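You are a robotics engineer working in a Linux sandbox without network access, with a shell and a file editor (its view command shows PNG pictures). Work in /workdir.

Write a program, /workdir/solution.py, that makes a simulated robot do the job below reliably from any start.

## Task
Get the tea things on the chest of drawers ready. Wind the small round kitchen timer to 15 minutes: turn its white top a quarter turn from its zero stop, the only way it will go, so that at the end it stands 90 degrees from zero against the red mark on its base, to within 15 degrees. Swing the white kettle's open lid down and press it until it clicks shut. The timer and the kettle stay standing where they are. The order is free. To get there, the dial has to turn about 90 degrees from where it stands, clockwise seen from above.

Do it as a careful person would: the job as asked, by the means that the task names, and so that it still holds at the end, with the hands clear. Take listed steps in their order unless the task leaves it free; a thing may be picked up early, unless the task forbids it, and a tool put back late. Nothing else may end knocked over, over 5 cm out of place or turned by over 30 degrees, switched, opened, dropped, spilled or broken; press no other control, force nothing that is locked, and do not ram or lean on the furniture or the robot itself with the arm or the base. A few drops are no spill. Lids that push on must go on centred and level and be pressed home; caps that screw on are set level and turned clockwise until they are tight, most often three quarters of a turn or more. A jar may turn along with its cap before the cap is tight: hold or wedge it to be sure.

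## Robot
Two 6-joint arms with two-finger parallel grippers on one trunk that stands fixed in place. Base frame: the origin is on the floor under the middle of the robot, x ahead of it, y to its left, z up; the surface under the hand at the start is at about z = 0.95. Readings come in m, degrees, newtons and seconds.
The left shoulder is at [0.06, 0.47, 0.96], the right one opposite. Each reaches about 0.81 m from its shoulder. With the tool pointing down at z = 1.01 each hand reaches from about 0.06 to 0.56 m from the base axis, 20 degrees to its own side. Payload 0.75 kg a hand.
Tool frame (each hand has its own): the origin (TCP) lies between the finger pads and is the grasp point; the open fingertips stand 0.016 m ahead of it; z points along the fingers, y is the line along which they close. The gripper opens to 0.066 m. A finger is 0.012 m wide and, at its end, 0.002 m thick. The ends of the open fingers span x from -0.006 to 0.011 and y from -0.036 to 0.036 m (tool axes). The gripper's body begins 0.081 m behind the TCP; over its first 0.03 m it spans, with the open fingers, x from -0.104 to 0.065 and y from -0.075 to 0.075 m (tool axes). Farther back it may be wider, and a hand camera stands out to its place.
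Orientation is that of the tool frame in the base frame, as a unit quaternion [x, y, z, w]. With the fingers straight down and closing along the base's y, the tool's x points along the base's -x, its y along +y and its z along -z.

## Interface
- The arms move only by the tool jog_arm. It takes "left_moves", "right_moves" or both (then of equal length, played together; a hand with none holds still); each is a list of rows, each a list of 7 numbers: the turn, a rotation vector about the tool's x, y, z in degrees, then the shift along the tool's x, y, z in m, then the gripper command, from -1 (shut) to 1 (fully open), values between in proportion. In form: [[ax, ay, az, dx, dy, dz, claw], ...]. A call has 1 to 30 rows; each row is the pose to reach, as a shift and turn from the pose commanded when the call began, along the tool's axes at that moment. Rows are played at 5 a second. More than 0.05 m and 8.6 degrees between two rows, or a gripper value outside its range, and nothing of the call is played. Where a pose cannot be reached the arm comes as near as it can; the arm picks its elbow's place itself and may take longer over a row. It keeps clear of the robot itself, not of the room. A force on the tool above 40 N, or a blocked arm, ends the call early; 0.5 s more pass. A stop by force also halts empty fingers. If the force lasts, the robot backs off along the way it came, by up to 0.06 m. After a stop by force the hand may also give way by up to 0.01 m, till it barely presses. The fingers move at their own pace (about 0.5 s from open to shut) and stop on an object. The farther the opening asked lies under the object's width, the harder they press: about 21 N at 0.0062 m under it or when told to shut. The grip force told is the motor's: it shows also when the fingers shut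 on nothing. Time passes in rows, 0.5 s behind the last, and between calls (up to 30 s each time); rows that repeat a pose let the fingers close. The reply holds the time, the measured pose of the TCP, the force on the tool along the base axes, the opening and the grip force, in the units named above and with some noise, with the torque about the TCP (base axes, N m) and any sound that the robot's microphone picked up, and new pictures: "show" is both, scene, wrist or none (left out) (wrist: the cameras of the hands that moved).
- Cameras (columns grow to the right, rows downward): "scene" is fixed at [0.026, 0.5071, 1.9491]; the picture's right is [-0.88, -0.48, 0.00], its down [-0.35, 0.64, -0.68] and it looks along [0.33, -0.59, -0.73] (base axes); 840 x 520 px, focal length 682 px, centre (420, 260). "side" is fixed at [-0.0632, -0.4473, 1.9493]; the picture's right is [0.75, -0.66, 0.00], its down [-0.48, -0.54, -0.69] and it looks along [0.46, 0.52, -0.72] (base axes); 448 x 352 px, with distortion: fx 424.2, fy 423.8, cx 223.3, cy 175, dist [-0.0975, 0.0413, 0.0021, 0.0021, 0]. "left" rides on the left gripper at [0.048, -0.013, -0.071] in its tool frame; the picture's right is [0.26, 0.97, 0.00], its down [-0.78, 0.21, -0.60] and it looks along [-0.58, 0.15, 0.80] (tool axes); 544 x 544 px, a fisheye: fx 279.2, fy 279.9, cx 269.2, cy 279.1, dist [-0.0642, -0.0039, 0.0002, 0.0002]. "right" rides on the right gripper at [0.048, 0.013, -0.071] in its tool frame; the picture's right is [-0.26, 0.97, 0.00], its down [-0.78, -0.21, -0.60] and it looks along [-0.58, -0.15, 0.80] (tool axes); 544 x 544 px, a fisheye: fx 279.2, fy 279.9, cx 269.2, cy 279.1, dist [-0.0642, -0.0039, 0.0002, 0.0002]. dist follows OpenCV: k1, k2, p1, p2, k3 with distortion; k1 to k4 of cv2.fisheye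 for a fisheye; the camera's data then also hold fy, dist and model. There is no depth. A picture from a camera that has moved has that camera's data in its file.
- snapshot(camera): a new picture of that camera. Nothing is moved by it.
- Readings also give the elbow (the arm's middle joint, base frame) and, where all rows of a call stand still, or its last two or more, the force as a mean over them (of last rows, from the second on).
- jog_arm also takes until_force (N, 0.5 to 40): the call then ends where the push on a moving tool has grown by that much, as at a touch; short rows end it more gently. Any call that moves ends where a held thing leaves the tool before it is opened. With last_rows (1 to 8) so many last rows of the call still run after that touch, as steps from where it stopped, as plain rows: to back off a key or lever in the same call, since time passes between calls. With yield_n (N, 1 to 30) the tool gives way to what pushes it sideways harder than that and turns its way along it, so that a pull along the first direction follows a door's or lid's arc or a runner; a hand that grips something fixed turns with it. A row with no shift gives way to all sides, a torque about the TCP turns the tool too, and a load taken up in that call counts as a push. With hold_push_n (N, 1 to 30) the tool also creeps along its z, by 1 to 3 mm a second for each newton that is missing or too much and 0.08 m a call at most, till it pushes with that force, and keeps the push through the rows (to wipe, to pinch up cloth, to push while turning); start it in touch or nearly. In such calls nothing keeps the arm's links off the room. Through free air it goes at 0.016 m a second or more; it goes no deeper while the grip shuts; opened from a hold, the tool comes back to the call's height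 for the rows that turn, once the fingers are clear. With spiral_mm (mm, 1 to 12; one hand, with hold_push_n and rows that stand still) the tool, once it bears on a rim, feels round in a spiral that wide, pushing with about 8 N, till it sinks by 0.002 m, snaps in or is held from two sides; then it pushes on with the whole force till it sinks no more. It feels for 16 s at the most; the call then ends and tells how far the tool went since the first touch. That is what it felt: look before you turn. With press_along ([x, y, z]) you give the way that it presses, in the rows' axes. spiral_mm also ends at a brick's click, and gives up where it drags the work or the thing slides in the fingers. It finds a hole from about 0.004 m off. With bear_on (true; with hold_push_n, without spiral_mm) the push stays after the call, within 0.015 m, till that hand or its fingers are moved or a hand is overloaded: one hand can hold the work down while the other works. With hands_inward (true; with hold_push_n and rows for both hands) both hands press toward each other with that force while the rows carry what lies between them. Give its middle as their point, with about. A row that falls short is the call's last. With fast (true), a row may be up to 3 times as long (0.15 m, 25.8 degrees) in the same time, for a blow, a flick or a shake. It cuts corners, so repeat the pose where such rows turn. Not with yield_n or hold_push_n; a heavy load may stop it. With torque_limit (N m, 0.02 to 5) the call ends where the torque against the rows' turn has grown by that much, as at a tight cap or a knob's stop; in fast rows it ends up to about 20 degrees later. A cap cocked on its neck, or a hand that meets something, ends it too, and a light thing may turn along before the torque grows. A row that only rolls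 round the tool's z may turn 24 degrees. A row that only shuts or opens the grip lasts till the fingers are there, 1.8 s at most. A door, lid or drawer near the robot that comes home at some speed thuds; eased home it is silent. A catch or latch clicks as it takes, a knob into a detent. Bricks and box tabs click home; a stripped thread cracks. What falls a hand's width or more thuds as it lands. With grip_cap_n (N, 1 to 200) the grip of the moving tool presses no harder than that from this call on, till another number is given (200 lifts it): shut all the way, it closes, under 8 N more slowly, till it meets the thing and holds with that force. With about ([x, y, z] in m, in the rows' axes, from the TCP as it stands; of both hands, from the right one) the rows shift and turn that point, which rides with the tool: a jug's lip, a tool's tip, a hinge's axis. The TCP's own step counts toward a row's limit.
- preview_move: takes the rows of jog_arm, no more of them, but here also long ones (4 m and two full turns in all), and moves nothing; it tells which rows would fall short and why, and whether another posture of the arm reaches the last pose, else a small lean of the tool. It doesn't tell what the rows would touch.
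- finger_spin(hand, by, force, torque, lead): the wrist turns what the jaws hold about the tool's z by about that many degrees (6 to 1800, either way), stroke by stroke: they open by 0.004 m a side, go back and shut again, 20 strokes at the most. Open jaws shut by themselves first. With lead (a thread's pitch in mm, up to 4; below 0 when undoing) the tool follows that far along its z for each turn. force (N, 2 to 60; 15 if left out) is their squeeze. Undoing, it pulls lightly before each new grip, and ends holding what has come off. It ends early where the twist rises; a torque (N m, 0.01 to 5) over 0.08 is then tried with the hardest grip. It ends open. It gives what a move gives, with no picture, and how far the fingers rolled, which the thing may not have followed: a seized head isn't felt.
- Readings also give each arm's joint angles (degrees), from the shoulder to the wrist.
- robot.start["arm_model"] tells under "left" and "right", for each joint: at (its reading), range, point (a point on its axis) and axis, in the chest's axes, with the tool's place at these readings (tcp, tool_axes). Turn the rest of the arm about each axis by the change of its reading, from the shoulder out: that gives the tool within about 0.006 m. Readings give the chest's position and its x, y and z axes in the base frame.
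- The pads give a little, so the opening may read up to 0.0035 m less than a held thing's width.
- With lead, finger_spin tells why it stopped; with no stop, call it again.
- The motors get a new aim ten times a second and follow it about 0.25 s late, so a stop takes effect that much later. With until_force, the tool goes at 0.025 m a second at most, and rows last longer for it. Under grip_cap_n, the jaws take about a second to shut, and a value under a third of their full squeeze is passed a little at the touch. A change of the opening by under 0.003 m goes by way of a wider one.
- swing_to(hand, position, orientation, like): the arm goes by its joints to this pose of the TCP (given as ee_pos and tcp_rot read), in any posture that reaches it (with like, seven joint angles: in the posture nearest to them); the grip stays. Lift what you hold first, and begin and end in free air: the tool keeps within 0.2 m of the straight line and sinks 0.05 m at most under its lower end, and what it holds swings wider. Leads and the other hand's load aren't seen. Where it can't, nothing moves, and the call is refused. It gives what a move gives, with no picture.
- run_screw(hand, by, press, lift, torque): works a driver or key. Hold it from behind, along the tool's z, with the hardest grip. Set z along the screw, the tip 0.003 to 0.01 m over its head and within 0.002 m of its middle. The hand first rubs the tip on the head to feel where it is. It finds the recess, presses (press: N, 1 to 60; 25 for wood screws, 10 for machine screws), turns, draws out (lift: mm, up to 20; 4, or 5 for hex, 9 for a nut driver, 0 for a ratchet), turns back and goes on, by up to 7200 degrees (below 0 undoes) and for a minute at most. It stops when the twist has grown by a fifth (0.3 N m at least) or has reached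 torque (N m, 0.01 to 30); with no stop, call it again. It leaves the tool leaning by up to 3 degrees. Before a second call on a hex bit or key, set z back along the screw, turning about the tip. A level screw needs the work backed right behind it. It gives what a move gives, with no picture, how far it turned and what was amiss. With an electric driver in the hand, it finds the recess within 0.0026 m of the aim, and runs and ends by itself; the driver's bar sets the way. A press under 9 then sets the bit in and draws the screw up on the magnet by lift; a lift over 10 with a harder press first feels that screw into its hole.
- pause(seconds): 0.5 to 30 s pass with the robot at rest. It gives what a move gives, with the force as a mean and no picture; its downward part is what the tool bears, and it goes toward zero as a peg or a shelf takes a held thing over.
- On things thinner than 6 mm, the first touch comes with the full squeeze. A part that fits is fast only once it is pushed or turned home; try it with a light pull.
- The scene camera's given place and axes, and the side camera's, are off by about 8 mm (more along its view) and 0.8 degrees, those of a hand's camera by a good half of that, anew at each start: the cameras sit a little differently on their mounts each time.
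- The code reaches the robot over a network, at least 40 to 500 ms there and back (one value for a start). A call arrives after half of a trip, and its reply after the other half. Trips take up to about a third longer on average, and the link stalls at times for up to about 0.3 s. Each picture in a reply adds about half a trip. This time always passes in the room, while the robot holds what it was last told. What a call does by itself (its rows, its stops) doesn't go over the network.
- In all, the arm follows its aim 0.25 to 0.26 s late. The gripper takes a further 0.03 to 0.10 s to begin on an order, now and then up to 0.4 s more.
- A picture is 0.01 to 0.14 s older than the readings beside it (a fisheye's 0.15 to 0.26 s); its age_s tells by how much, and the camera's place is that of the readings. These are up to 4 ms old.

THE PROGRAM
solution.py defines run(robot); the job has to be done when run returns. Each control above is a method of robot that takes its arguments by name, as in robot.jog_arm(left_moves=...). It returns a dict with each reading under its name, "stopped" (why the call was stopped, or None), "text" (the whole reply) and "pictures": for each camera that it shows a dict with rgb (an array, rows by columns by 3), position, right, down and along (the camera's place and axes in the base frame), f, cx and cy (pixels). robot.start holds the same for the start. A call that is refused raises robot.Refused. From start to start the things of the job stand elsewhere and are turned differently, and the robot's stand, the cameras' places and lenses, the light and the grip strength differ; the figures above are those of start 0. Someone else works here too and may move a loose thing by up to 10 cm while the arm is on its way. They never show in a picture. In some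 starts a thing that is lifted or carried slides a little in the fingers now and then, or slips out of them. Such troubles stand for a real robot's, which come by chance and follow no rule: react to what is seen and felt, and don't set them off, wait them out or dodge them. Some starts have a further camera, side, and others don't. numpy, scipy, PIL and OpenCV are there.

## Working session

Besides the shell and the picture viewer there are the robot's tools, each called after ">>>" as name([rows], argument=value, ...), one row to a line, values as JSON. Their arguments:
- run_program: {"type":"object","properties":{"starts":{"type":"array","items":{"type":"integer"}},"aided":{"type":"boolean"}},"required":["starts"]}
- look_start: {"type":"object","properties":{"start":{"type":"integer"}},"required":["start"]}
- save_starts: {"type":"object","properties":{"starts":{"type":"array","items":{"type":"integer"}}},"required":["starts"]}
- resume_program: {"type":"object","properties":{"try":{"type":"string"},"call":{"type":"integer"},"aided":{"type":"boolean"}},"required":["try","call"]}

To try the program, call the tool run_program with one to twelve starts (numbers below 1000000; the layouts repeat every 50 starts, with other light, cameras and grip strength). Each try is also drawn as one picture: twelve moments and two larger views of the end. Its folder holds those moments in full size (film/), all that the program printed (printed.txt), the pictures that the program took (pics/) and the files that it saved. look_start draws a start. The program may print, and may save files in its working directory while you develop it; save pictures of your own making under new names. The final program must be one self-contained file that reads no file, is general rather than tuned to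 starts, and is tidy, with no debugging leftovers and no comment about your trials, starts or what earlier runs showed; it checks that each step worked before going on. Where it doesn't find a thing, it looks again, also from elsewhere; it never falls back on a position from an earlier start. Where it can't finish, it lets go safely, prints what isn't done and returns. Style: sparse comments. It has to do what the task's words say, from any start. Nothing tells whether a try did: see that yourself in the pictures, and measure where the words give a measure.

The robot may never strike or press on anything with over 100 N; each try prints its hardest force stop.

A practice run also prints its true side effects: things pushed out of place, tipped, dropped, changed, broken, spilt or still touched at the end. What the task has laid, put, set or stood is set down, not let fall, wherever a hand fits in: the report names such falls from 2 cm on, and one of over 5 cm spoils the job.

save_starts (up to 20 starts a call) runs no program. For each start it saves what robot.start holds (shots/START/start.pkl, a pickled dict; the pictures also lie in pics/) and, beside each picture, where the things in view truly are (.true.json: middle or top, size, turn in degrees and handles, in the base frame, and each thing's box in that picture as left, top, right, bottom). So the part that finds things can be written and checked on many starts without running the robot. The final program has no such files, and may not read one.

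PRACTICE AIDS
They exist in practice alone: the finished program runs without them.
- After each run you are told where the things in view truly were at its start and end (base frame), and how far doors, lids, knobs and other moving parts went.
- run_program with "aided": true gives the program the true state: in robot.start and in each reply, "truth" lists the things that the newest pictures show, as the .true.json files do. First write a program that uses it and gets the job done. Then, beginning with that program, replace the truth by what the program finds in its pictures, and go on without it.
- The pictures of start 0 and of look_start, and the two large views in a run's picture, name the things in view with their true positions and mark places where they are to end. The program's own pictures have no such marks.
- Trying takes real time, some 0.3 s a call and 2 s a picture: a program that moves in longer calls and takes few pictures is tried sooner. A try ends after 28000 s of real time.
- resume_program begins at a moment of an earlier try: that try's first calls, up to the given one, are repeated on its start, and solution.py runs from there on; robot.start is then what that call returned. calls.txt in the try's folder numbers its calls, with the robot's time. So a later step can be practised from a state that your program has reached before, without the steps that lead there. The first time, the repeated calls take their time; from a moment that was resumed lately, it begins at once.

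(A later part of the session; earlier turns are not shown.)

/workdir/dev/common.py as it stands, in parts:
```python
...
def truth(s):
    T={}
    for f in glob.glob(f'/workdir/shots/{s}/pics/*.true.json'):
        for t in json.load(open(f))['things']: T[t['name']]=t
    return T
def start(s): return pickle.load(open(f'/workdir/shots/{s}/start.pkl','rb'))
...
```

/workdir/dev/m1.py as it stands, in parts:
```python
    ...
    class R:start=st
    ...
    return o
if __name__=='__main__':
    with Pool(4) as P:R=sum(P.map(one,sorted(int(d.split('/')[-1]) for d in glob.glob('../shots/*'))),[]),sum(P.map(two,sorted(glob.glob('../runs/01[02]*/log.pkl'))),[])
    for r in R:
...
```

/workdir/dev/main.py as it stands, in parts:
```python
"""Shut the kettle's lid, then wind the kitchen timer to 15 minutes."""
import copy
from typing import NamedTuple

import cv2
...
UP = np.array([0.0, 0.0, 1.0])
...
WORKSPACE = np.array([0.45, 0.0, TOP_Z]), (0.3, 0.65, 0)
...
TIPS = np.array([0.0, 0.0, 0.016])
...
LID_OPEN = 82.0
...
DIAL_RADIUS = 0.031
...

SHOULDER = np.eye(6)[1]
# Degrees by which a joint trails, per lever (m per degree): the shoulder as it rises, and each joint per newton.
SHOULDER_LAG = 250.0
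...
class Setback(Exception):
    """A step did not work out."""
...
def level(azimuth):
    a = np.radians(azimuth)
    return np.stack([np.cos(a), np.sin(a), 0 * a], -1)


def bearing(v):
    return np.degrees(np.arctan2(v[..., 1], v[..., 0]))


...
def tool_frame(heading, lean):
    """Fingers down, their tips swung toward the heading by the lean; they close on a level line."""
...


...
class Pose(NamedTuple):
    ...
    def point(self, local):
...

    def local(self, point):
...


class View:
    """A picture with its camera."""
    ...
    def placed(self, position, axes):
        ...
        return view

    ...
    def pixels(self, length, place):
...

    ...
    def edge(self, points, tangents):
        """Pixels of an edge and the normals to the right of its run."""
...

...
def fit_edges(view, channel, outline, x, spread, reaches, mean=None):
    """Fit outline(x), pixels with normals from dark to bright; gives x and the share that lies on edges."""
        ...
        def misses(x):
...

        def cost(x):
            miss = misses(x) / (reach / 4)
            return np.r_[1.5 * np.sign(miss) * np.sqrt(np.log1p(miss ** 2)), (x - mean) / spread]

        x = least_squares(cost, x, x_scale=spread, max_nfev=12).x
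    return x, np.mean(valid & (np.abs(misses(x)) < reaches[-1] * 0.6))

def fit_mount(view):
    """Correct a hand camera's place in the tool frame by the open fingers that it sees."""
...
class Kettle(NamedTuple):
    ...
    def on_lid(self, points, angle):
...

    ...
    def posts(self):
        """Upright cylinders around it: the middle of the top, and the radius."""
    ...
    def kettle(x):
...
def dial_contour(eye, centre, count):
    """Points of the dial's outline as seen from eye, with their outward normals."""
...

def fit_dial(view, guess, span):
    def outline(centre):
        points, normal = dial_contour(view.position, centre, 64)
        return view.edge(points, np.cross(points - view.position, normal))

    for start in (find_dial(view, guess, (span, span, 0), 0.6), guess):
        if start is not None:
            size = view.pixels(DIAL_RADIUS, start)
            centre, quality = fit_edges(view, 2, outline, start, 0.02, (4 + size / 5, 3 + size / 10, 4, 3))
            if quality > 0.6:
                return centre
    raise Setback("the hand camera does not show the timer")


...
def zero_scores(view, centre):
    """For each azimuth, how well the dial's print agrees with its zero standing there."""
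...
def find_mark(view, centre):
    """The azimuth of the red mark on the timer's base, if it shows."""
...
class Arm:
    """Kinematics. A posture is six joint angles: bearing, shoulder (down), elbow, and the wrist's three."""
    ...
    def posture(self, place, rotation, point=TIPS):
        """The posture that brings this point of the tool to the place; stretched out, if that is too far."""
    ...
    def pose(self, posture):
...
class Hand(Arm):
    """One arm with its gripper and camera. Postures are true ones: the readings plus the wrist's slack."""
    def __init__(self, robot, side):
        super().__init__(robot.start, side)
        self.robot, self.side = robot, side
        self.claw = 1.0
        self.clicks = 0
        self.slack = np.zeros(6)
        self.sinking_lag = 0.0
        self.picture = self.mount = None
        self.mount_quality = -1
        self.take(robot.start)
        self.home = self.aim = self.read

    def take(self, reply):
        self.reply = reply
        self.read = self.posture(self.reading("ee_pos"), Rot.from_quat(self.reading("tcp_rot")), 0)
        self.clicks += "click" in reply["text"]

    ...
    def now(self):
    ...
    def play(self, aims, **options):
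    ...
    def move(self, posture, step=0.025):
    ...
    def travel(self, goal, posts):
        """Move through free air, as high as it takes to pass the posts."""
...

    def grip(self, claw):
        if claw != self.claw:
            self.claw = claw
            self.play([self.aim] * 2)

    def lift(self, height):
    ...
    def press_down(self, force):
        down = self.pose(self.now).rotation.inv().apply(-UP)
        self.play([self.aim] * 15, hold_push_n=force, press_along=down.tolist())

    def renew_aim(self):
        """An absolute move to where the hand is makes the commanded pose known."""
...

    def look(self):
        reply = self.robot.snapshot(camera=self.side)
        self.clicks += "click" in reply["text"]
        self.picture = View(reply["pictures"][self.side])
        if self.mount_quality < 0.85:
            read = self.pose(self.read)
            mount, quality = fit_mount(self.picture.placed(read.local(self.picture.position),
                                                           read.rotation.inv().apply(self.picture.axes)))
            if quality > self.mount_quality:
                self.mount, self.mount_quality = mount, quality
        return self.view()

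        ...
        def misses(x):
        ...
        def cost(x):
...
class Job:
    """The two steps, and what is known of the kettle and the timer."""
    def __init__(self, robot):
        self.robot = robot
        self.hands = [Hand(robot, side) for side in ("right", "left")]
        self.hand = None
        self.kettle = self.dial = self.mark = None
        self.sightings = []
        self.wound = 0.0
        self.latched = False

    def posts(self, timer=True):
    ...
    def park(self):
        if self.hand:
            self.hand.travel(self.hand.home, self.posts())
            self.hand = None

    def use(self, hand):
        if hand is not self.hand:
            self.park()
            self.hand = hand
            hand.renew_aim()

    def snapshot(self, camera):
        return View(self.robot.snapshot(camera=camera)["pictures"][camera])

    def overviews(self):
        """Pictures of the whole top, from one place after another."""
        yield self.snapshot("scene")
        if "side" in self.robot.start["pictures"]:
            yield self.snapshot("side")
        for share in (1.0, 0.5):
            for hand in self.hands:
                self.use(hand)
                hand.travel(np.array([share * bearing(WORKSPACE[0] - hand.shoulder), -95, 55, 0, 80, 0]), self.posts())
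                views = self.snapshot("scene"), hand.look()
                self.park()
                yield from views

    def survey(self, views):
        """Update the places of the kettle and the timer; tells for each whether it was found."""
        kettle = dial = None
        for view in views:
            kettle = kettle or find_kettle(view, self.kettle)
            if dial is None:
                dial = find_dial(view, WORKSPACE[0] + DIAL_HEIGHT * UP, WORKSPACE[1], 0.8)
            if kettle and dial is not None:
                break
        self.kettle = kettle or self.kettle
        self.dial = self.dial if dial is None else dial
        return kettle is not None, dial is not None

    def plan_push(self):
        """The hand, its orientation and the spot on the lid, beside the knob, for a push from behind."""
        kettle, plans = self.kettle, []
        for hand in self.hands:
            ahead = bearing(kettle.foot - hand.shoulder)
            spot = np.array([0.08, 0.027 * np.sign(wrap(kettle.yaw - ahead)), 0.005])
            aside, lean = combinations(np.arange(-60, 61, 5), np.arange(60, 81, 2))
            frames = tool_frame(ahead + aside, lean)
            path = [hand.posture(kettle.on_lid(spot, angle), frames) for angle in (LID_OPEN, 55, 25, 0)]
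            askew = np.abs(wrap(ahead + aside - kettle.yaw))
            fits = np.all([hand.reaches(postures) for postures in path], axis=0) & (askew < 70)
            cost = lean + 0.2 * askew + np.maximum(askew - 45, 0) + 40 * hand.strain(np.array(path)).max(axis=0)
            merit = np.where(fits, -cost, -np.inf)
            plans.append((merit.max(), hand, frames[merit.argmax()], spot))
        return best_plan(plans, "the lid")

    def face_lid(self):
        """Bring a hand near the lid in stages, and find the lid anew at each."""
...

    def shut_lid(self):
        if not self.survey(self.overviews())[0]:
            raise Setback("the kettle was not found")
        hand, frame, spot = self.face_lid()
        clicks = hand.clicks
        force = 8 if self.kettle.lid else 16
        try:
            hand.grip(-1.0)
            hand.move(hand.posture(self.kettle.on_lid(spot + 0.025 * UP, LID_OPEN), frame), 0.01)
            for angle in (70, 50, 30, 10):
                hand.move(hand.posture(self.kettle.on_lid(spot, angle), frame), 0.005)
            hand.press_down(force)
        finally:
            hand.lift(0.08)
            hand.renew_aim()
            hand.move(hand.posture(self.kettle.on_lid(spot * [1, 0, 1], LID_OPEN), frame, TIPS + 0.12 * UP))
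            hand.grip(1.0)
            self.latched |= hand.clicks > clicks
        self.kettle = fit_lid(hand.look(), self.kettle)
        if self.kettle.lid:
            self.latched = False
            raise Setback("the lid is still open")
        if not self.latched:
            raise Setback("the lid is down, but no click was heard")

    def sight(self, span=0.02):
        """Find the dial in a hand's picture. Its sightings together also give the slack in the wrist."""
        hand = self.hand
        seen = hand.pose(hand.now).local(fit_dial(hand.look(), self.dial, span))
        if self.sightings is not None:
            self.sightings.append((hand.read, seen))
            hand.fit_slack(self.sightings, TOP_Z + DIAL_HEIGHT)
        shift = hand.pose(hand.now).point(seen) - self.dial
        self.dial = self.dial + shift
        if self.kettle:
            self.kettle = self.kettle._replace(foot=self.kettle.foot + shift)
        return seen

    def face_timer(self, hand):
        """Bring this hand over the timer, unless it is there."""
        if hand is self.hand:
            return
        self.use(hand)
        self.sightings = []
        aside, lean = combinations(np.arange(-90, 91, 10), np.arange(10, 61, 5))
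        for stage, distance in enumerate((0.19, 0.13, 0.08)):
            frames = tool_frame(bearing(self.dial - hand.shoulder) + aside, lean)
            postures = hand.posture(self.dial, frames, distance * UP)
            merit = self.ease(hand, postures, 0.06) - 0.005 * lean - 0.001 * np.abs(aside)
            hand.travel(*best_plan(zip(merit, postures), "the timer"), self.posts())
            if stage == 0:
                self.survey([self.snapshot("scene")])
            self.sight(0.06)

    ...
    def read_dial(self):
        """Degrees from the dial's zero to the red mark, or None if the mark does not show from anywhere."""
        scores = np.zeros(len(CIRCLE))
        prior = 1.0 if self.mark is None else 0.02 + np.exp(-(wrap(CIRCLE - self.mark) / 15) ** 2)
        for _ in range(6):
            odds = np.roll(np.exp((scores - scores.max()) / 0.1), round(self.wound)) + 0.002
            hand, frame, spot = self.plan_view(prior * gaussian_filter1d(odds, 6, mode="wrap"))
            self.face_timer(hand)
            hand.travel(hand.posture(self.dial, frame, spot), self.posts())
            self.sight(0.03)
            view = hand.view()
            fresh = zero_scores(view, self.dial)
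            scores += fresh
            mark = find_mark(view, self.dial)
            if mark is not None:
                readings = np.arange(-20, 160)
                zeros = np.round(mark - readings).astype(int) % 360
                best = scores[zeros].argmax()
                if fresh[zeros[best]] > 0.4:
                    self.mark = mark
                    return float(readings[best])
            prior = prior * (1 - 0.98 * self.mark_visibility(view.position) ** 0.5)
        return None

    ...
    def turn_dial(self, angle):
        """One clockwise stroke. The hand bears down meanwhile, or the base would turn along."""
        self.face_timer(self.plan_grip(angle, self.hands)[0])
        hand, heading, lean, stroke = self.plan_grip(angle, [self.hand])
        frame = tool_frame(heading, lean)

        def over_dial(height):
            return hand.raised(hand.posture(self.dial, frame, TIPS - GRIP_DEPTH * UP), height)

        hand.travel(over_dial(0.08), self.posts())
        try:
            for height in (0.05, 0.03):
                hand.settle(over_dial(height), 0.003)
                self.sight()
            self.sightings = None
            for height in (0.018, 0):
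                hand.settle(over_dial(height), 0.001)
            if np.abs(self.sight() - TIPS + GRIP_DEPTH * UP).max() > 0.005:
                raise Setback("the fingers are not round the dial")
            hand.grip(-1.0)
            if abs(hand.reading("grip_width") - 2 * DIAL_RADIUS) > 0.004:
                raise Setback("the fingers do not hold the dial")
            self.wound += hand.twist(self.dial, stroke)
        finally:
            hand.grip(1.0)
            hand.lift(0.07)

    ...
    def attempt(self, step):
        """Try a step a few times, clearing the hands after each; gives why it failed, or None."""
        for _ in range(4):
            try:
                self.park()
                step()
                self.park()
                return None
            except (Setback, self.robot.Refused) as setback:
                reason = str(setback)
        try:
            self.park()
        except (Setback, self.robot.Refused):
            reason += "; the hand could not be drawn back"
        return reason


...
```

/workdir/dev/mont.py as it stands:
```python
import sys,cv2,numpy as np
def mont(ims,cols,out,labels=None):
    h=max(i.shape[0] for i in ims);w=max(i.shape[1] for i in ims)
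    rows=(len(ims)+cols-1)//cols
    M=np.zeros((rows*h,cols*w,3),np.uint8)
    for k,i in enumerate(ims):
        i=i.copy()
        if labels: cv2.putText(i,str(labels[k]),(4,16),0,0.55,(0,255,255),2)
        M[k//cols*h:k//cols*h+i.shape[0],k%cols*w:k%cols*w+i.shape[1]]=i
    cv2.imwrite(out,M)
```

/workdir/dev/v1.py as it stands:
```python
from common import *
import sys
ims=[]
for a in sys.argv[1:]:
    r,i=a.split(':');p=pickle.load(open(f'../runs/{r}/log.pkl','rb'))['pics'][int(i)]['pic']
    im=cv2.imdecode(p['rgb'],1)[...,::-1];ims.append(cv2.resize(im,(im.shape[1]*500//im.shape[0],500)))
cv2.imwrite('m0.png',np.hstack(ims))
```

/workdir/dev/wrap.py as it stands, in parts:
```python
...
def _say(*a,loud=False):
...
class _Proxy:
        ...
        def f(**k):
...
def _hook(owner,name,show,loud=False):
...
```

```bash
cd /workdir/dev; cp main.py main_v1.py; python3 - <<'E'
s=open('main.py').read()
def rep(a,b):
    global s
    assert s.count(a)==1,(a,s.count(a));s=s.replace(a,b)
rep('''        def cost(x):
            miss = misses(x) / (reach / 4)
            return np.r_[1.5 * np.sign(miss) * np.sqrt(np.log1p(miss ** 2)), (x - mean) / spread]

        x = least_squares(cost, x, x_scale=spread, max_nfev=12).x
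''','''        def cost(change):
            miss = misses(x + change) / (reach / 4)
            return np.r_[1.5 * np.sign(miss) * np.sqrt(np.log1p(miss ** 2)), (x + change - mean) / spread]

        x = x + least_squares(cost, np.zeros(len(x)), x_scale=spread, max_nfev=12).x
''')
open('main.py','w').write(s)
E
python3 m1.py | grep -v ' 0.6[0-9] '
cat > m2.py <<'E'
from common import *
import main,sys
from main import *
from multiprocessing import Pool
np.set_printoptions(suppress=True,precision=2,linewidth=200)
def views(f):
    st=start(int(f.split('start')[1].split('/')[0])%50);M={}
    L=pickle.load(open(f,'rb'))['pics']
    for i,p in enumerate(L):
        c=p['cam']
        if c in('left','right'):
            A=Arm(st,c);v=View({**p['pic'],'rgb':cv2.imdecode(p['pic']['rgb'],1)});r=A.pose(p['read'])
            loc=v.placed(r.local(v.position),r.rotation.inv().apply(v.axes))
            if c not in M:M[c]=fit_mount(loc)[0]
            n=A.pose(p['read']+p['slack']);yield i,p,v.placed(n.point(M[c].position),n.rotation.apply(M[c].axes))
def q(v,start):
    def outline(c):
        P,n=dial_contour(v.position,c,64);return v.edge(P,np.cross(P-v.position,n))
    size=v.pixels(DIAL_RADIUS,start);return fit_edges(v,2,outline,start,.02,(4+size/5,3+size/10,4,3))
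def two(f):
    o=[];rng=np.random.default_rng(0);z=[]
    for i,p,v in views(f):
        if i<6:continue
        c=fit_dial(v,p['dial'],.06)
        for k in range(2):
            x,Q=q(v,c+level(rng.uniform(0,360))*rng.uniform(.02,.1))
            if np.linalg.norm(x-c)>.004:o.append(Q)
        m=find_mark(v,c)
        if m is not None and 'dial' in p['truth']:
            s=zero_scores(v,c);R=np.arange(-20,160);s=s[np.round(m-R).astype(int)%360];t=p['truth']['dial']['now']
            z.append((R[s.argmax()]-t,s[abs(R-t)<6].max(),s[abs(R-t)>10].max()))
    return o,z
if __name__=='__main__':
    with Pool(2) as P:R=P.map(two,sorted(glob.glob('../runs/01[02]*/log.pkl')))
    o=sum([r[0] for r in R],[]);print(len(o),np.sort(o)[-15:]);z=np.array(sum([r[1] for r in R],[]));print(len(z),z[np.argsort(z[:,1]-z[:,2])][:8].T,abs(z[:,0]).max())
E
python3 m2.py
```

```text
80 [65.5 68.1 74.5 85.5] [3.7 2.5 4.8 0.4 0.3 0.3] [11.2  7.  11.7  0.9  0.7  1. ]
shot 5 left 0.78 [-0.6 -2.7  1.2 -0.2  0.4 -0.5]
shot 5 right 0.93 [ 1.2 -2.6  3.8 -0.   0.4  0.3]
112 [73.6 82.7 86.4 90.9] [3.6 2.8 4.7 0.3 0.4 0.4] [ 7.3  8.  10.3  0.6  0.7  0.8]
012_start5:1 right 0.92 [ 2.8 -3.2  4.  -0.   0.6  0.5]
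012_start5:2 right 0.85 [ 2.  -3.   4.2 -0.1  0.4  0.5]
012_start5:3 right 0.91 [ 2.2 -3.3  4.4 -0.1  0.3  0.4]
012_start5:6 left 0.95 [-0.3 -2.   0.5 -0.1  0.6 -0.4]
012_start5:7 left 0.94 [-0.9 -2.8  0.8 -0.1  0.5 -0.2]
012_start5:8 left 0.94 [-1.2 -2.9  0.7 -0.1  0.5 -0.3]
012_start5:9 left 0.94 [-0.6 -2.8  0.5 -0.2  0.4 -0.2]
310 [0.38 0.38 0.39 0.41 0.42 0.42 0.42 0.47 0.5  0.53 0.53 0.55 0.55 0.67 0.67]
50 [[ 0.   -1.   -1.    1.    1.    0.    0.   -0.8 ]
 [ 0.69  0.63  0.83  0.77  0.76  0.64  0.7   0.78]
 [ 0.57  0.49  0.68  0.62  0.6   0.48  0.52  0.6 ]] 3.0
```

```bash
cd /workdir/dev; python3 - <<'E'
s=open('main.py').read()
def rep(a,b):
    global s
    assert s.count(a)==1,(a,s.count(a));s=s.replace(a,b)
rep("def fit_dial(view, guess, span):","def fit_dial(view, guess, span, least):")
rep("            if quality > 0.6:\n                return centre","            if quality > least:\n                return centre")
rep("    def sight(self, span=0.02):","    def sight(self, span=0.02, least=0.58):")
rep("fit_dial(hand.look(), self.dial, span))","fit_dial(hand.look(), self.dial, span, least))")
rep("np.abs(self.sight() - TIPS","np.abs(self.sight(least=0.4) - TIPS")
rep('''        down = self.pose(self.now).rotation.inv().apply(-UP)
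        self.play([self.aim] * 15, hold_push_n=force, press_along=down.tolist())
''','''        before, down = self.read, self.pose(self.now).rotation.inv().apply(-UP)
        self.play([self.aim] * 15, hold_push_n=force, press_along=down.tolist())
        self.aim = self.aim + self.read - before
''')
rep("        self.clicks = 0\n","        self.heard_click = False\n")
s=s.replace('self.clicks += "click" in reply["text"]','self.heard_click |= "click" in reply["text"]')
rep("        self.wound = 0.0\n        self.latched = False\n","        self.wound = 0.0\n")
rep('''    def grip(self, claw):''','''    def folded(self, azimuth):
        return np.r_[azimuth, self.home[1:]]

    def grip(self, claw):''')
rep('''            self.hand.travel(self.hand.home, self.posts())
            self.hand = None

    def use(self, hand):
        if hand is not self.hand:
            self.park()
            self.hand = hand
            hand.renew_aim()
''','''            self.hand.travel(self.hand.folded(self.hand.now[0]), self.posts())
            self.hand.move(self.hand.home)
            self.hand = None

    def use(self, hand, place):
        """One arm works at a time. It turns toward the place while folded, so as not to sweep the top."""
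        if hand is not self.hand:
            self.park()
            self.hand = hand
            hand.renew_aim()
            hand.move(hand.folded(bearing(place - hand.shoulder)))
''')
rep('''    def snapshot(self, camera):
        return View(self.robot.snapshot(camera=camera)["pictures"][camera])

    def overviews(self):
        """Pictures of the whole top, from one place after another."""
        yield self.snapshot("scene")
        if "side" in self.robot.start["pictures"]:
            yield self.snapshot("side")
        for share in (1.0, 0.5):
            for hand in self.hands:
                self.use(hand)
                hand.travel(np.array([share * bearing(WORKSPACE[0] - hand.shoulder), -95, 55, 0, 80, 0]), self.posts())
                views = self.snapshot("scene"), hand.look()
                self.park()
                yield from views
''','''    def fixed_views(self):
        for camera in ("scene", "side"):
            if camera in self.robot.start["pictures"]:
                yield View(self.robot.snapshot(camera=camera)["pictures"][camera])

    def overviews(self):
        """Pictures of the whole top, from one place after another."""
        yield from self.fixed_views()
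        for share in (0, 0.5):
            for hand in self.hands:
                self.use(hand, WORKSPACE[0] + hand.shoulder * [0, share, 0])
                hand.move(np.r_[hand.now[0], LOOKOUT])
                views = [*self.fixed_views(), hand.look()]
                self.park()
                yield from views
''')
rep("SHOULDER = np.eye(6)[1]\n","LOOKOUT = [-95, 55, 0, 80, 0]\nSHOULDER = np.eye(6)[1]\n")
rep("            self.use(hand)\n            hand.travel(hand.posture(self.kettle.on_lid(spot * [1, 0, 1], LID_OPEN), frame, TIPS + distance * UP),\n                        self.posts())\n",
"            middle = self.kettle.on_lid(spot * [1, 0, 1], LID_OPEN)\n            self.use(hand, middle)\n            hand.travel(hand.posture(middle, frame, TIPS + distance * UP), self.posts())\n")
a=s.index("    def shut_lid(self):");b=s.index("    def sight(self")
s=s[:a]+'''    def push_lid(self):
        hand, frame, spot = self.face_lid()
        try:
            hand.grip(-1.0)
            hand.move(hand.posture(self.kettle.on_lid(spot + 0.025 * UP, LID_OPEN), frame), 0.01)
            for angle in (70, 50, 30, 10):
                hand.move(hand.posture(self.kettle.on_lid(spot, angle), frame), 0.005)
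            hand.press_down(8 if self.kettle.lid else 16)
        finally:
            hand.lift(0.08)
            hand.move(hand.posture(self.kettle.on_lid(spot, LID_OPEN), frame, TIPS + 0.12 * UP))
            hand.grip(1.0)

    def lid_trouble(self):
        """Look at the kettle; gives what is amiss with its lid, or None."""
        if not self.survey(self.overviews())[0]:
            raise Setback("the kettle was not found")
        if self.kettle.lid:
            return "the lid is still open"
        return None if any(hand.heard_click for hand in self.hands) else "the lid is down, but no click was heard"

    def shut_lid(self):
        if self.lid_trouble():
            self.push_lid()
            self.park()
            trouble = self.lid_trouble()
            if trouble:
                raise Setback(trouble)

'''+s[b:]
rep("        self.use(hand)\n        self.sightings = []","        self.use(hand, self.dial)\n        self.sightings = []")
rep('self.survey([self.snapshot("scene")])','self.survey(self.fixed_views())')
rep("                best = scores[zeros].argmax()\n","                best = np.argmax(scores[zeros] + 0.1 * (np.abs(readings - self.wound) < 15))\n")
rep('''    def look(self):
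        reply''','''    def look(self):
        self.grip(1.0)
        reply''')
open('main.py','w').write(s)
E
cat > x2.py <<'E'

_sv=Job.survey;_fv=Job.fixed_views;_si=Job.sight;_N=dict(s=0,g=0)
def _mode(j): return int(j.robot.start['pictures']['scene']['rgb'].astype(int).sum())
def _survey(j,views):
    r=_sv(j,views);_N['s']+=1;rng=np.random.default_rng(_mode(j)+_N['s']);d=level(rng.uniform(0,360))*rng.uniform(.05,.1)
    if _N['s']==1: j.kettle=j.kettle._replace(foot=j.kettle.foot+d);_say('FAKE kettle',d,loud=True)
    elif not j.kettle.lid and not _N.get('d') and j.hand is None and _S.get('timer'): j.dial=j.dial+d;_N['d']=1;_say('FAKE dial',d,loud=True)
    return r
_wt=Job.wind_timer
def _w(j): _S['timer']=1;_wt(j)
Job.survey=_survey;Job.wind_timer=_w
E
cat > x3.py <<'E'

Job.fixed_views=lambda j:iter(())
_hook(Job,'survey',lambda r,j,*a:f"{r} {j.kettle} {j.dial}",loud=True)
E
cd ..; cat dev/main.py dev/wrap.py dev/x3.py > solution.py
```

```text
(no output)
```

>>> run_program(starts=[51,53,70], aided=true)

```text
start 51: the program ran to its end; ended at 101 s after 60 calls; force stops 0; side effects: none; picture: runs/013_start51/film.png
truly, at the start (base frame, m): dial middle [0.355, -0.079, 0.998], turned to 0.0 degrees (shut 0.0, open 355.0); kettle lid middle [0.551, -0.013, 1.206], turned to 81.8 degrees (shut 0.0, open 82.0); sponge middle [0.429, -0.4, 0.966]; wood cleaner bottle trigger middle [0.565, -0.373, 1.175], turned to -0.0 degrees (shut 0.0, open 20.0); wood cleaner bottle middle [0.565, -0.41, 1.085], turned -90.0 degrees; kitchen timer middle [0.355, -0.079, 0.967], turned -49.0 degrees
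truly, at the end (base frame, m): dial middle [0.355, -0.079, 0.998], turned to 0.0 degrees (shut 0.0, open 355.0); kettle lid middle [0.549, 0.04, 1.149], turned to -0.0 degrees (shut 0.0, open 82.0); kitchen timer middle [0.355, -0.079, 0.967], turned -49.0 degrees; kettle switch middle [0.449, -0.006, 0.972], turned to 0.0 degrees (shut 0.0, open 14.0); kettle middle [0.547, 0.012, 1.048], turned -93.0 degrees; top chest drawer middle [0.413, -0.1, 0.81], slid to 0.0 (shut 0.0, open 0.343); sponge middle [0.429, -0.4, 0.966]; wood cleaner bottle trigger middle [0.565, -0.373, 1.175], turned to -0.0 degrees (shut 0.0, open 20.0); wood cleaner bottle middle [0.565, -0.41, 1.085], turned -90.0 degrees
truly, parts that move: dial turns from 0 (shut) to 355 (open) degrees: 0 at the start, 0 to 0 on the way, 0 at the end; kettle lid turns from 0 (shut) to 82 (open) degrees: 81.8 at the start, -0 to 81.8 on the way, -0 at the end; wood cleaner bottle trigger turns from 0 (shut) to 20 (open) degrees: -0 at the start, -0 to -0 on the way, -0 at the end; kettle switch turns from 0 (shut) to 14 (open) degrees: 0 at the start, 0 to 0 on the way, 0 at the end; top chest drawer slides from 0 (shut) to 343 (open) mm: 0 at the start, 0 to 0 on the way, 0 at the end; second chest drawer slides from 0 (shut) to 343 (open) mm: 0 at the start, 0 to 0 on the way, 0 at the end
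  survey (True, True) Kettle(foot=array([0.574 , 0.0434, 0.95  ]), yaw=np.float64(87.78905705484378), lid=82.0) [ 0.375 -0.075  0.998]
  survey (True, True) Kettle(foot=array([0.5698, 0.0455, 0.95  ]), yaw=np.float64(87.78897688283031), lid=0) [ 0.3715 -0.0765  0.998 ]
Done: shutting the kettle's lid.
  survey (True, True) Kettle(foot=array([0.5701, 0.0448, 0.95  ]), yaw=np.float64(87.78892201583415), lid=0) [ 0.3725 -0.0775  0.998 ]
  survey (False, False) Kettle(foot=array([0.5701, 0.0448, 0.95  ]), yaw=np.float64(87.78892201583415), lid=0) [ 0.3725 -0.0775  0.998 ]
  read_dial 0.0 mark -138 true [[0.0], [-49.0]] pics 9 t 85.7
Traceback (most recent call last):
  File "solution.py", line 894, in run
    try:_run(_Proxy(robot))
        ~~~~^^^^^^^^^^^^^^^
  File "solution.py", line 835, in run
    reason = job.attempt(step)
  File "solution.py", line 813, in attempt
    step()
    ~~~~^^
  File "solution.py", line 864, in g
    try:r=f(*a,**k)
          ~^^^^^^^^
  File "solution.py", line 804, in wind_timer
    self.turn_dial(DIAL_GOAL - self.wound)
    ~~~~~~~~~~~~~~^^^^^^^^^^^^^^^^^^^^^^^^
  File "solution.py", line 864, in g
    try:r=f(*a,**k)
          ~^^^^^^^^
  File "solution.py", line 783, in turn_dial
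    if np.abs(self.sight(least=0.4) - TIPS + GRIP_DEPTH * UP).max() > 0.005:
              ~~~~~~~~~~^^^^^^^^^^^
  File "solution.py", line 867, in g
    _say(' ',name,show(r,*a,**k),loud=loud);return r
                  ~~~~^^^^^^^^^^
TypeError: <lambda>() got an unexpected keyword argument 'least'

start 53: the program ran to its end; ended at 127 s after 65 calls; force stops 0; side effects: none; picture: runs/013_start53/film.png
truly, at the start (base frame, m): dial middle [0.397, -0.148, 0.998], turned to 0.0 degrees (shut 0.0, open 355.0); kettle lid middle [0.551, -0.063, 1.206], turned to 81.8 degrees (shut 0.0, open 82.0); sponge middle [0.407, -0.45, 0.966]; wood cleaner bottle trigger middle [0.565, -0.423, 1.175], turned to -0.0 degrees (shut 0.0, open 20.0); wood cleaner bottle middle [0.565, -0.46, 1.085], turned -90.0 degrees; kitchen timer middle [0.397, -0.148, 0.967], turned -108.0 degrees
truly, at the end (base frame, m): dial middle [0.397, -0.148, 0.998], turned to 0.0 degrees (shut 0.0, open 355.0); kettle lid middle [0.551, -0.013, 1.149], turned to -0.0 degrees (shut 0.0, open 82.0); kitchen timer middle [0.397, -0.148, 0.967], turned -108.0 degrees; kettle switch middle [0.453, -0.066, 0.972], turned to 0.0 degrees (shut 0.0, open 14.0); kettle middle [0.55, -0.041, 1.048], turned -90.0 degrees; top chest drawer middle [0.413, -0.15, 0.81], slid to 0.0 (shut 0.0, open 0.343); sponge middle [0.407, -0.45, 0.966]; wood cleaner bottle trigger middle [0.565, -0.423, 1.175], turned to -0.0 degrees (shut 0.0, open 20.0); wood cleaner bottle middle [0.565, -0.46, 1.085], turned -90.0 degrees
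truly, parts that move: dial turns from 0 (shut) to 355 (open) degrees: 0 at the start, 0 to 0 on the way, 0 at the end; kettle lid turns from 0 (shut) to 82 (open) degrees: 81.8 at the start, -0 to 81.8 on the way, -0 at the end; wood cleaner bottle trigger turns from 0 (shut) to 20 (open) degrees: -0 at the start, -0 to -0 on the way, -0 at the end; kettle switch turns from 0 (shut) to 14 (open) degrees: 0 at the start, 0 to 0 on the way, 0 at the end; top chest drawer slides from 0 (shut) to 343 (open) mm: 0 at the start, 0 to 0 on the way, 0 at the end; second chest drawer slides from 0 (shut) to 343 (open) mm: 0 at the start, 0 to 0 on the way, 0 at the end
  survey (True, True) Kettle(foot=array([ 0.5498, -0.0085,  0.95  ]), yaw=np.float64(86.09305782704969), lid=82.0) [ 0.3732 -0.1305  0.998 ]
  survey (True, True) Kettle(foot=array([ 0.5242, -0.    ,  0.95  ]), yaw=np.float64(86.09593295130827), lid=0) [ 0.3732 -0.1305  0.998 ]
Done: shutting the kettle's lid.
  survey (True, True) Kettle(foot=array([ 0.5243, -0.0008,  0.95  ]), yaw=np.float64(86.09941922577038), lid=0) [ 0.3725 -0.131   0.998 ]
  survey (False, False) Kettle(foot=array([ 0.5243, -0.0008,  0.95  ]), yaw=np.float64(86.09941922577038), lid=0) [ 0.3725 -0.131   0.998 ]
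  read_dial -1.0 mark -200 true [[0.0], [-108.0]] pics 10 t 107.2
Traceback (most recent call last):
  File "solution.py", line 894, in run
    try:_run(_Proxy(robot))
        ~~~~^^^^^^^^^^^^^^^
  File "solution.py", line 835, in run
    reason = job.attempt(step)
  File "solution.py", line 813, in attempt
    step()
    ~~~~^^
  File "solution.py", line 864, in g
    try:r=f(*a,**k)
          ~^^^^^^^^
  File "solution.py", line 804, in wind_timer
    self.turn_dial(DIAL_GOAL - self.wound)
    ~~~~~~~~~~~~~~^^^^^^^^^^^^^^^^^^^^^^^^
  File "solution.py", line 864, in g
    try:r=f(*a,**k)
          ~^^^^^^^^
  File "solution.py", line 783, in turn_dial
    if np.abs(self.sight(least=0.4) - TIPS + GRIP_DEPTH * UP).max() > 0.005:
              ~~~~~~~~~~^^^^^^^^^^^
  File "solution.py", line 867, in g
    _say(' ',name,show(r,*a,**k),loud=loud);return r
                  ~~~~^^^^^^^^^^
TypeError: <lambda>() got an unexpected keyword argument 'least'

start 70: the program ran to its end; ended at 90 s after 53 calls; force stops 0; side effects: none; picture: runs/013_start70/film.png
truly, at the start (base frame, m): dial middle [0.303, 0.136, 0.998], turned to 0.0 degrees (shut 0.0, open 355.0); kettle lid middle [0.551, -0.063, 1.206], turned to 81.8 degrees (shut 0.0, open 82.0); sponge middle [0.355, -0.34, 0.966]; wood cleaner bottle trigger middle [0.565, -0.423, 1.175], turned to -0.0 degrees (shut 0.0, open 20.0); wood cleaner bottle middle [0.565, -0.46, 1.085], turned -90.0 degrees; kitchen timer middle [0.303, 0.136, 0.967], turned -122.0 degrees
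truly, at the end (base frame, m): dial middle [0.303, 0.136, 0.998], turned to 0.0 degrees (shut 0.0, open 355.0); kettle lid middle [0.551, -0.063, 1.206], turned to 81.8 degrees (shut 0.0, open 82.0); kitchen timer middle [0.303, 0.136, 0.967], turned -122.0 degrees; sponge middle [0.355, -0.34, 0.966]; wood cleaner bottle trigger middle [0.565, -0.423, 1.175], turned to -0.0 degrees (shut 0.0, open 20.0); kettle switch middle [0.453, -0.065, 0.972], turned to 0.0 degrees (shut 0.0, open 14.0); wood cleaner bottle middle [0.565, -0.46, 1.085], turned -90.0 degrees; kettle middle [0.55, -0.041, 1.048], turned -90.0 degrees; top chest drawer middle [0.413, -0.15, 0.81], slid to 0.0 (shut 0.0, open 0.343)
truly, parts that move: dial turns from 0 (shut) to 355 (open) degrees: 0 at the start, 0 to 0 on the way, 0 at the end; kettle lid turns from 0 (shut) to 82 (open) degrees: 81.8 at the start, 81.8 to 81.8 on the way, 81.8 at the end; wood cleaner bottle trigger turns from 0 (shut) to 20 (open) degrees: -0 at the start, -0 to -0 on the way, -0 at the end; kettle switch turns from 0 (shut) to 14 (open) degrees: 0 at the start, 0 to 0 on the way, 0 at the end; top chest drawer slides from 0 (shut) to 343 (open) mm: 0 at the start, 0 to 0 on the way, 0 at the end
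  survey (True, True) Kettle(foot=array([0.5765, 0.0153, 0.95  ]), yaw=np.float64(164.4050801331566), lid=82.0) [0.319  0.1525 0.998 ]
SETBACK shut_lid the lid is out of reach
  survey (True, True) Kettle(foot=array([0.5747, 0.0155, 0.95  ]), yaw=np.float64(164.2340606963824), lid=82.0) [0.3182 0.1523 0.998 ]
SETBACK shut_lid the lid is out of reach
  survey (True, True) Kettle(foot=array([0.5752, 0.0152, 0.95  ]), yaw=np.float64(164.9904858130582), lid=82.0) [0.319  0.1525 0.998 ]
SETBACK shut_lid the lid is out of reach
  survey (True, True) Kettle(foot=array([0.577 , 0.0162, 0.95  ]), yaw=np.float64(163.40074629534436), lid=82.0) [0.319  0.1525 0.998 ]
SETBACK shut_lid the lid is out of reach
Not done: shutting the kettle's lid: the lid is out of reach.
  survey (True, True) Kettle(foot=array([0.5771, 0.015 , 0.95  ]), yaw=np.float64(166.44813841376092), lid=82.0) [0.319  0.1525 0.998 ]
  survey (False, False) Kettle(foot=array([0.5771, 0.015 , 0.95  ]), yaw=np.float64(166.44813841376092), lid=82.0) [0.319  0.1525 0.998 ]
  read_dial 0.0 mark 148 true [[0.0], [-122.0]] pics 9 t 75.1
Traceback (most recent call last):
  File "solution.py", line 894, in run
    try:_run(_Proxy(robot))
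        ~~~~^^^^^^^^^^^^^^^
  File "solution.py", line 835, in run
    reason = job.attempt(step)
  File "solution.py", line 813, in attempt
    step()
    ~~~~^^
  File "solution.py", line 864, in g
    try:r=f(*a,**k)
          ~^^^^^^^^
  File "solution.py", line 804, in wind_timer
    self.turn_dial(DIAL_GOAL - self.wound)
    ~~~~~~~~~~~~~~^^^^^^^^^^^^^^^^^^^^^^^^
  File "solution.py", line 864, in g
    try:r=f(*a,**k)
          ~^^^^^^^^
  File "solution.py", line 783, in turn_dial
    if np.abs(self.sight(least=0.4) - TIPS + GRIP_DEPTH * UP).max() > 0.005:
              ~~~~~~~~~~^^^^^^^^^^^
  File "solution.py", line 867, in g
    _say(' ',name,show(r,*a,**k),loud=loud);return r
                  ~~~~^^^^^^^^^^
TypeError: <lambda>() got an unexpected keyword argument 'least'
```

```bash
cd /workdir/dev; sed -i 's/_hook(Job,.sight.,lambda r,j,\*a:/_hook(Job,"sight",lambda r,j,*a,**k:/' wrap.py; grep -v fit_edges ../runs/013_start51/trace.txt | sed -n 9,30p | cut -c1-165; python3 v1.py 013_start70:0 013_start51:2 013_start53:0
```

```text
  11.4   survey (True, True) Kettle(foot=array([0.574 , 0.0434, 0.95  ]), yaw=np.float64(87.78905705484378), lid=82.0) [ 0.375 -0.075  0.998]
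  11.4   plan_push right [ 55. -80.   0.]
  12.7   renew_aim r tips [ 0.2981 -0.471   1.1399] lead [-0.4  0.3  0.7] rv [ 0.2  1.  -0.1] F [ 2.4 -0.7  5.8] Tz 0.04 w 0.0658 0.1 dq [-0.1 -0.1] el 80
  15.1   play r tips [ 0.2411 -0.3099  1.1394] lead [-1.6 -0.4  3.3] rv [41.7  1.2 -0.2] F [-0.5 -1.2 -3.7] Tz 0.06 w 0.0658 0.0 dq [-0.6 -0.2] el 80
  19.0   play r tips [ 0.492  -0.1245  1.2433] lead [ 0.6 -0.8  9.6] rv [ 53.5 -78.8   1.9] F [-10.5  -5.1  -3.8] Tz 0.28 w 0.0658 0.1 dq [-0.1 -0.9] el 75
  19.0 pic 1 right [[[0.355, -0.079, 0.998], 0.0], [[0.551, -0.013, 1.206], 81.8], [[0.355, -0.079, 0.967], -49.0, 0]]
  19.0   fit_lid Kettle(foot=array([0.5633, 0.0567, 0.9408]), yaw=np.float64(87.78905705484378), lid=82.0)
  19.0   plan_push right [ 56. -80.   0.]
  20.6   play r tips [ 0.5177 -0.0649  1.2233] lead [-0.4  0.3  9.9] rv [ 54.1 -78.8   2.5] F [-12.6 -10.1  -5.6] Tz 0.3 w 0.0658 0.0 dq [-0.2 -0.9] el 65
  20.6 pic 2 right [[[0.355, -0.079, 0.998], 0.0], [[0.551, -0.013, 1.206], 81.8], [[0.355, -0.079, 0.967], -49.0, 0]]
  20.6   fit_lid Kettle(foot=array([0.5586, 0.0544, 0.9442]), yaw=np.float64(87.78905705484378), lid=82.0)
  22.2   play r tips [ 0.5182 -0.0643  1.2235] lead [-0.9 -0.3  9.7] rv [ 54.7 -78.9   1.9] F [-11.4  -7.7  -6.2] Tz 0.0 w 0.0 25.5 dq [-0.3 -0.7] el 65
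  23.9   play r tips [ 0.5297 -0.0262  1.2155] lead [-1.3  1.1 10.7] rv [ 54.7 -78.7   1.9] F [-13.8 -10.4  -6.5] Tz 0.35 w 0.0 26.2 dq [-0.2 -0.9] el 56
  26.5 TEXT jog_arm ['heard: click']
  26.5   play r tips [0.5317 0.0168 1.2071] lead [-1.7 -0.7 12.5] rv [ 55.3 -78.5   1.4] F [-15.  -13.8  -7. ] Tz 0.18 w 0.0 26.1 dq [-0.5 -0.6] el 48
  28.4   play r tips [0.5326 0.0415 1.1954] lead [-1.7 -0.5 11.8] rv [ 55.  -78.6   1.5] F [-12.7 -13.1  -5.1] Tz 0.26 w 0.0 25.8 dq [-0.4 -0.7] el 44
  30.4   play r tips [0.5328 0.0595 1.1784] lead [-1.1  0.7  8.8] rv [ 55.1 -78.8   1.6] F [-17.  -17.3  -2.9] Tz 0.21 w 0.0 25.7 dq [-0.2 -0.5] el 42
  32.3   play r tips [0.5317 0.0699 1.1687] lead [ 0.5  1.5 -6.6] rv [ 58.8 -80.4  -2.2] F [ 3.6 -0.3 11.5] Tz 0.09 w 0.0 25.6 dq [0.3 0.5] el 43
  35.9   play r tips [0.5315 0.0697 1.1695] lead [ 0.8  1.7 -7.1] rv [ 62.8 -81.4  -6.4] F [11.5  7.8 15.2] Tz 0.25 w 0.0 25.6 dq [ 0.7 -0.7] el 45
  39.2   play r tips [0.5123 0.0493 1.2396] lead [-11.5 -11.   42.8] rv [ 78.3 -86.  -21.5] F [ 5.   7.1 -2.8] Tz -0.12 w 0.0 25.7 dq [-3.  -0.5] el 45
  41.4   play r tips [ 0.4653 -0.0984  1.242 ] lead [-11.7  -7.2  23.4] rv [ 54.7 -79.2   2. ] F [13.   9.3  4.6] Tz -0.31 w 0.0 26.1 dq [-2.9  0.7] el 77
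  42.7   play r tips [ 0.4653 -0.0989  1.2417] lead [-11.7  -6.6  23.7] rv [ 53.4 -79.3   3.4] F [12.2  8.6  4.7] Tz -0.26 w 0.0662 0.0 dq [-2.8  0.6] el 77
```

View /workdir/dev/m0.png

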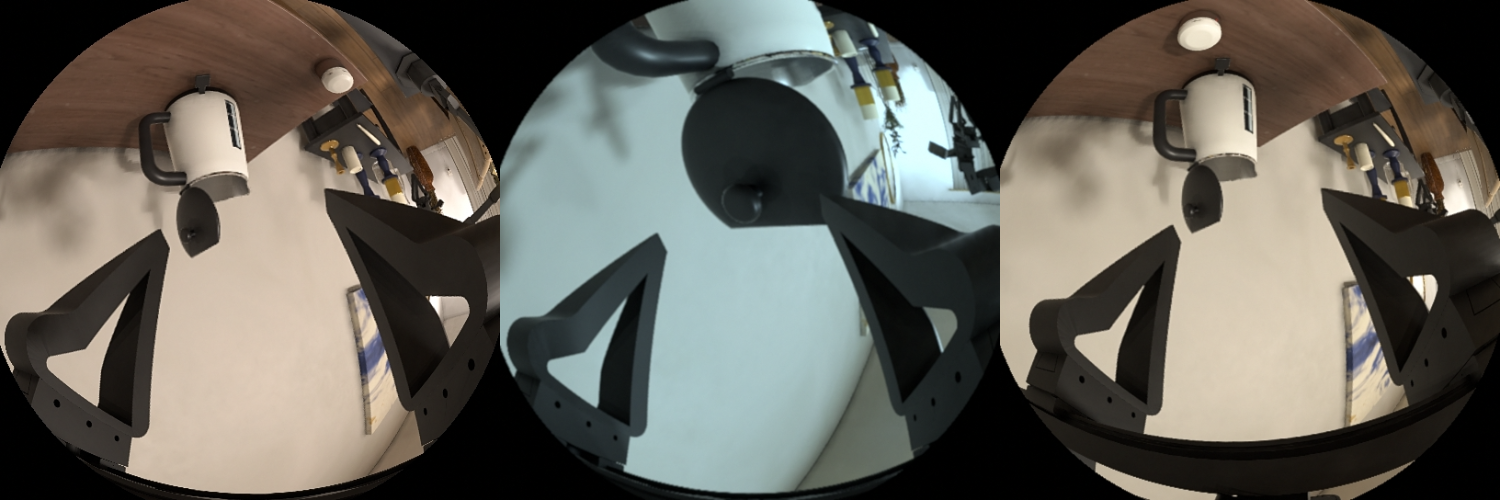

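```bash
cd /workdir/dev; cat > p2.py <<'E'
from common import *
from main import *
np.set_printoptions(suppress=True,precision=0,linewidth=200)
class R: start=start(0)
h=Hand(R,'right');print(h.upper,h.fore,h.tool)
print(sorted({tuple(np.round(truth(s)['kettle lid']['pivot'],2)) for s in range(40)}))
lean=np.arange(55,81,5)
for foot in([.55,.04,.95],[.559,.054,.944],[.6,-.06,.95]):
  k=Kettle(np.array(foot),90,82)
  for sp in([.08,.027,.005],[.07,.035,.005],[.06,.035,.005]):
    print(foot,sp,*[h.posture(k.on_lid(np.array(sp),a),tool_frame(bearing(k.foot-h.shoulder),lean))[:,2] for a in(82,50,25,0)])
E
python3 p2.py
```

```text
0.30580987557631295 0.3000370810416606 0.19970650965854866
[(np.float64(0.55), np.float64(-0.12), np.float64(1.15)), (np.float64(0.55), np.float64(-0.07), np.float64(1.15)), (np.float64(0.55), np.float64(-0.02), np.float64(1.15)), (np.float64(0.6), np.float64(-0.12), np.float64(1.15))]
[0.55, 0.04, 0.95] [0.08, 0.027, 0.005] [ 0. 20. 34. 44. 51. 57.] [ 0.  0. 23. 35. 44. 50.] [ 0.  0. 24. 35. 43. 49.] [ 0. 19. 32. 41. 48. 53.]
[0.55, 0.04, 0.95] [0.07, 0.035, 0.005] [12. 30. 41. 49. 56. 61.] [ 0. 19. 33. 42. 50. 55.] [ 0. 20. 33. 42. 49. 55.] [10. 29. 39. 47. 53. 58.]
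[0.55, 0.04, 0.95] [0.06, 0.035, 0.005] [21. 35. 45. 52. 58. 63.] [ 0. 27. 38. 47. 53. 58.] [ 0. 27. 38. 46. 53. 58.] [19. 33. 43. 50. 56. 60.]
[0.559, 0.054, 0.944] [0.08, 0.027, 0.005] [ 0.  6. 28. 39. 46. 53.] [ 0.  0. 11. 28. 38. 45.] [ 0.  0. 10. 28. 37. 44.] [ 0.  0. 23. 34. 42. 47.]
[0.559, 0.054, 0.944] [0.07, 0.035, 0.005] [ 0. 23. 36. 44. 51. 57.] [ 0.  0. 26. 37. 45. 51.] [ 0.  0. 25. 36. 44. 50.] [ 0. 19. 32. 41. 48. 53.]
[0.559, 0.054, 0.944] [0.06, 0.035, 0.005] [ 7. 29. 40. 48. 54. 59.] [ 0. 17. 32. 41. 48. 54.] [ 0. 17. 32. 41. 48. 53.] [ 0. 25. 36. 44. 51. 56.]
[0.6, -0.06, 0.95] [0.08, 0.027, 0.005] [22. 36. 45. 53. 59. 64.] [10. 30. 40. 48. 55. 60.] [17. 32. 42. 50. 56. 61.] [30. 40. 49. 55. 60. 65.]
[0.6, -0.06, 0.95] [0.07, 0.035, 0.005] [32. 42. 51. 58. 63. 68.] [26. 38. 47. 54. 60. 65.] [29. 40. 48. 55. 61. 65.] [37. 46. 53. 59. 64. 69.]
[0.6, -0.06, 0.95] [0.06, 0.035, 0.005] [36. 46. 54. 60. 66. 71.] [32. 42. 50. 57. 63. 68.] [34. 44. 51. 58. 63. 68.] [40. 48. 56. 61. 66. 71.]
```

```bash
cd /workdir/dev; python3 - <<'E'
s=open('main.py').read()
def rep(a,b):
    global s
    assert s.count(a)==1,(a,s.count(a));s=s.replace(a,b)
rep("[0.08, 0.027 * np.sign","[0.065, 0.034 * np.sign")
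rep("(70, 50, 30, 10)","(70, 50, 30, 17)")
rep("import copy\n","import copy\nfrom itertools import islice\n")
rep("        self.wound = 0.0\n","        self.wound = 0.0\n        self.first_view = 0\n")
rep('''    def survey(self, views):
        """Update the places of the kettle and the timer; tells for each whether it was found."""
        kettle = dial = None
        for view in views:
''','''    def survey(self, views=None):
        """Update the places of the kettle and the timer; tells for each whether it was found."""
        kettle = dial = None
        for view in views or islice(self.overviews(), self.first_view, None):
''')
s=s.replace("self.survey(self.overviews())","self.survey()")
rep('''        """Try a step a few times, clearing the hands after each; gives why it failed, or None."""
        for _ in range(4):
''','''        """Try a step a few times, the later ones from other views; gives why it failed, or None."""
        for first_view in (0, 0, 0, 1, 2):
            self.first_view = first_view
''')
open('main.py','w').write(s)
s=open('x2.py').read().replace("def _survey(j,views):","def _survey(j,views=None):");open('x2.py','w').write(s)
E
cd ..; cat dev/main.py dev/wrap.py dev/x2.py > solution.py
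```

```text
(no output)
```

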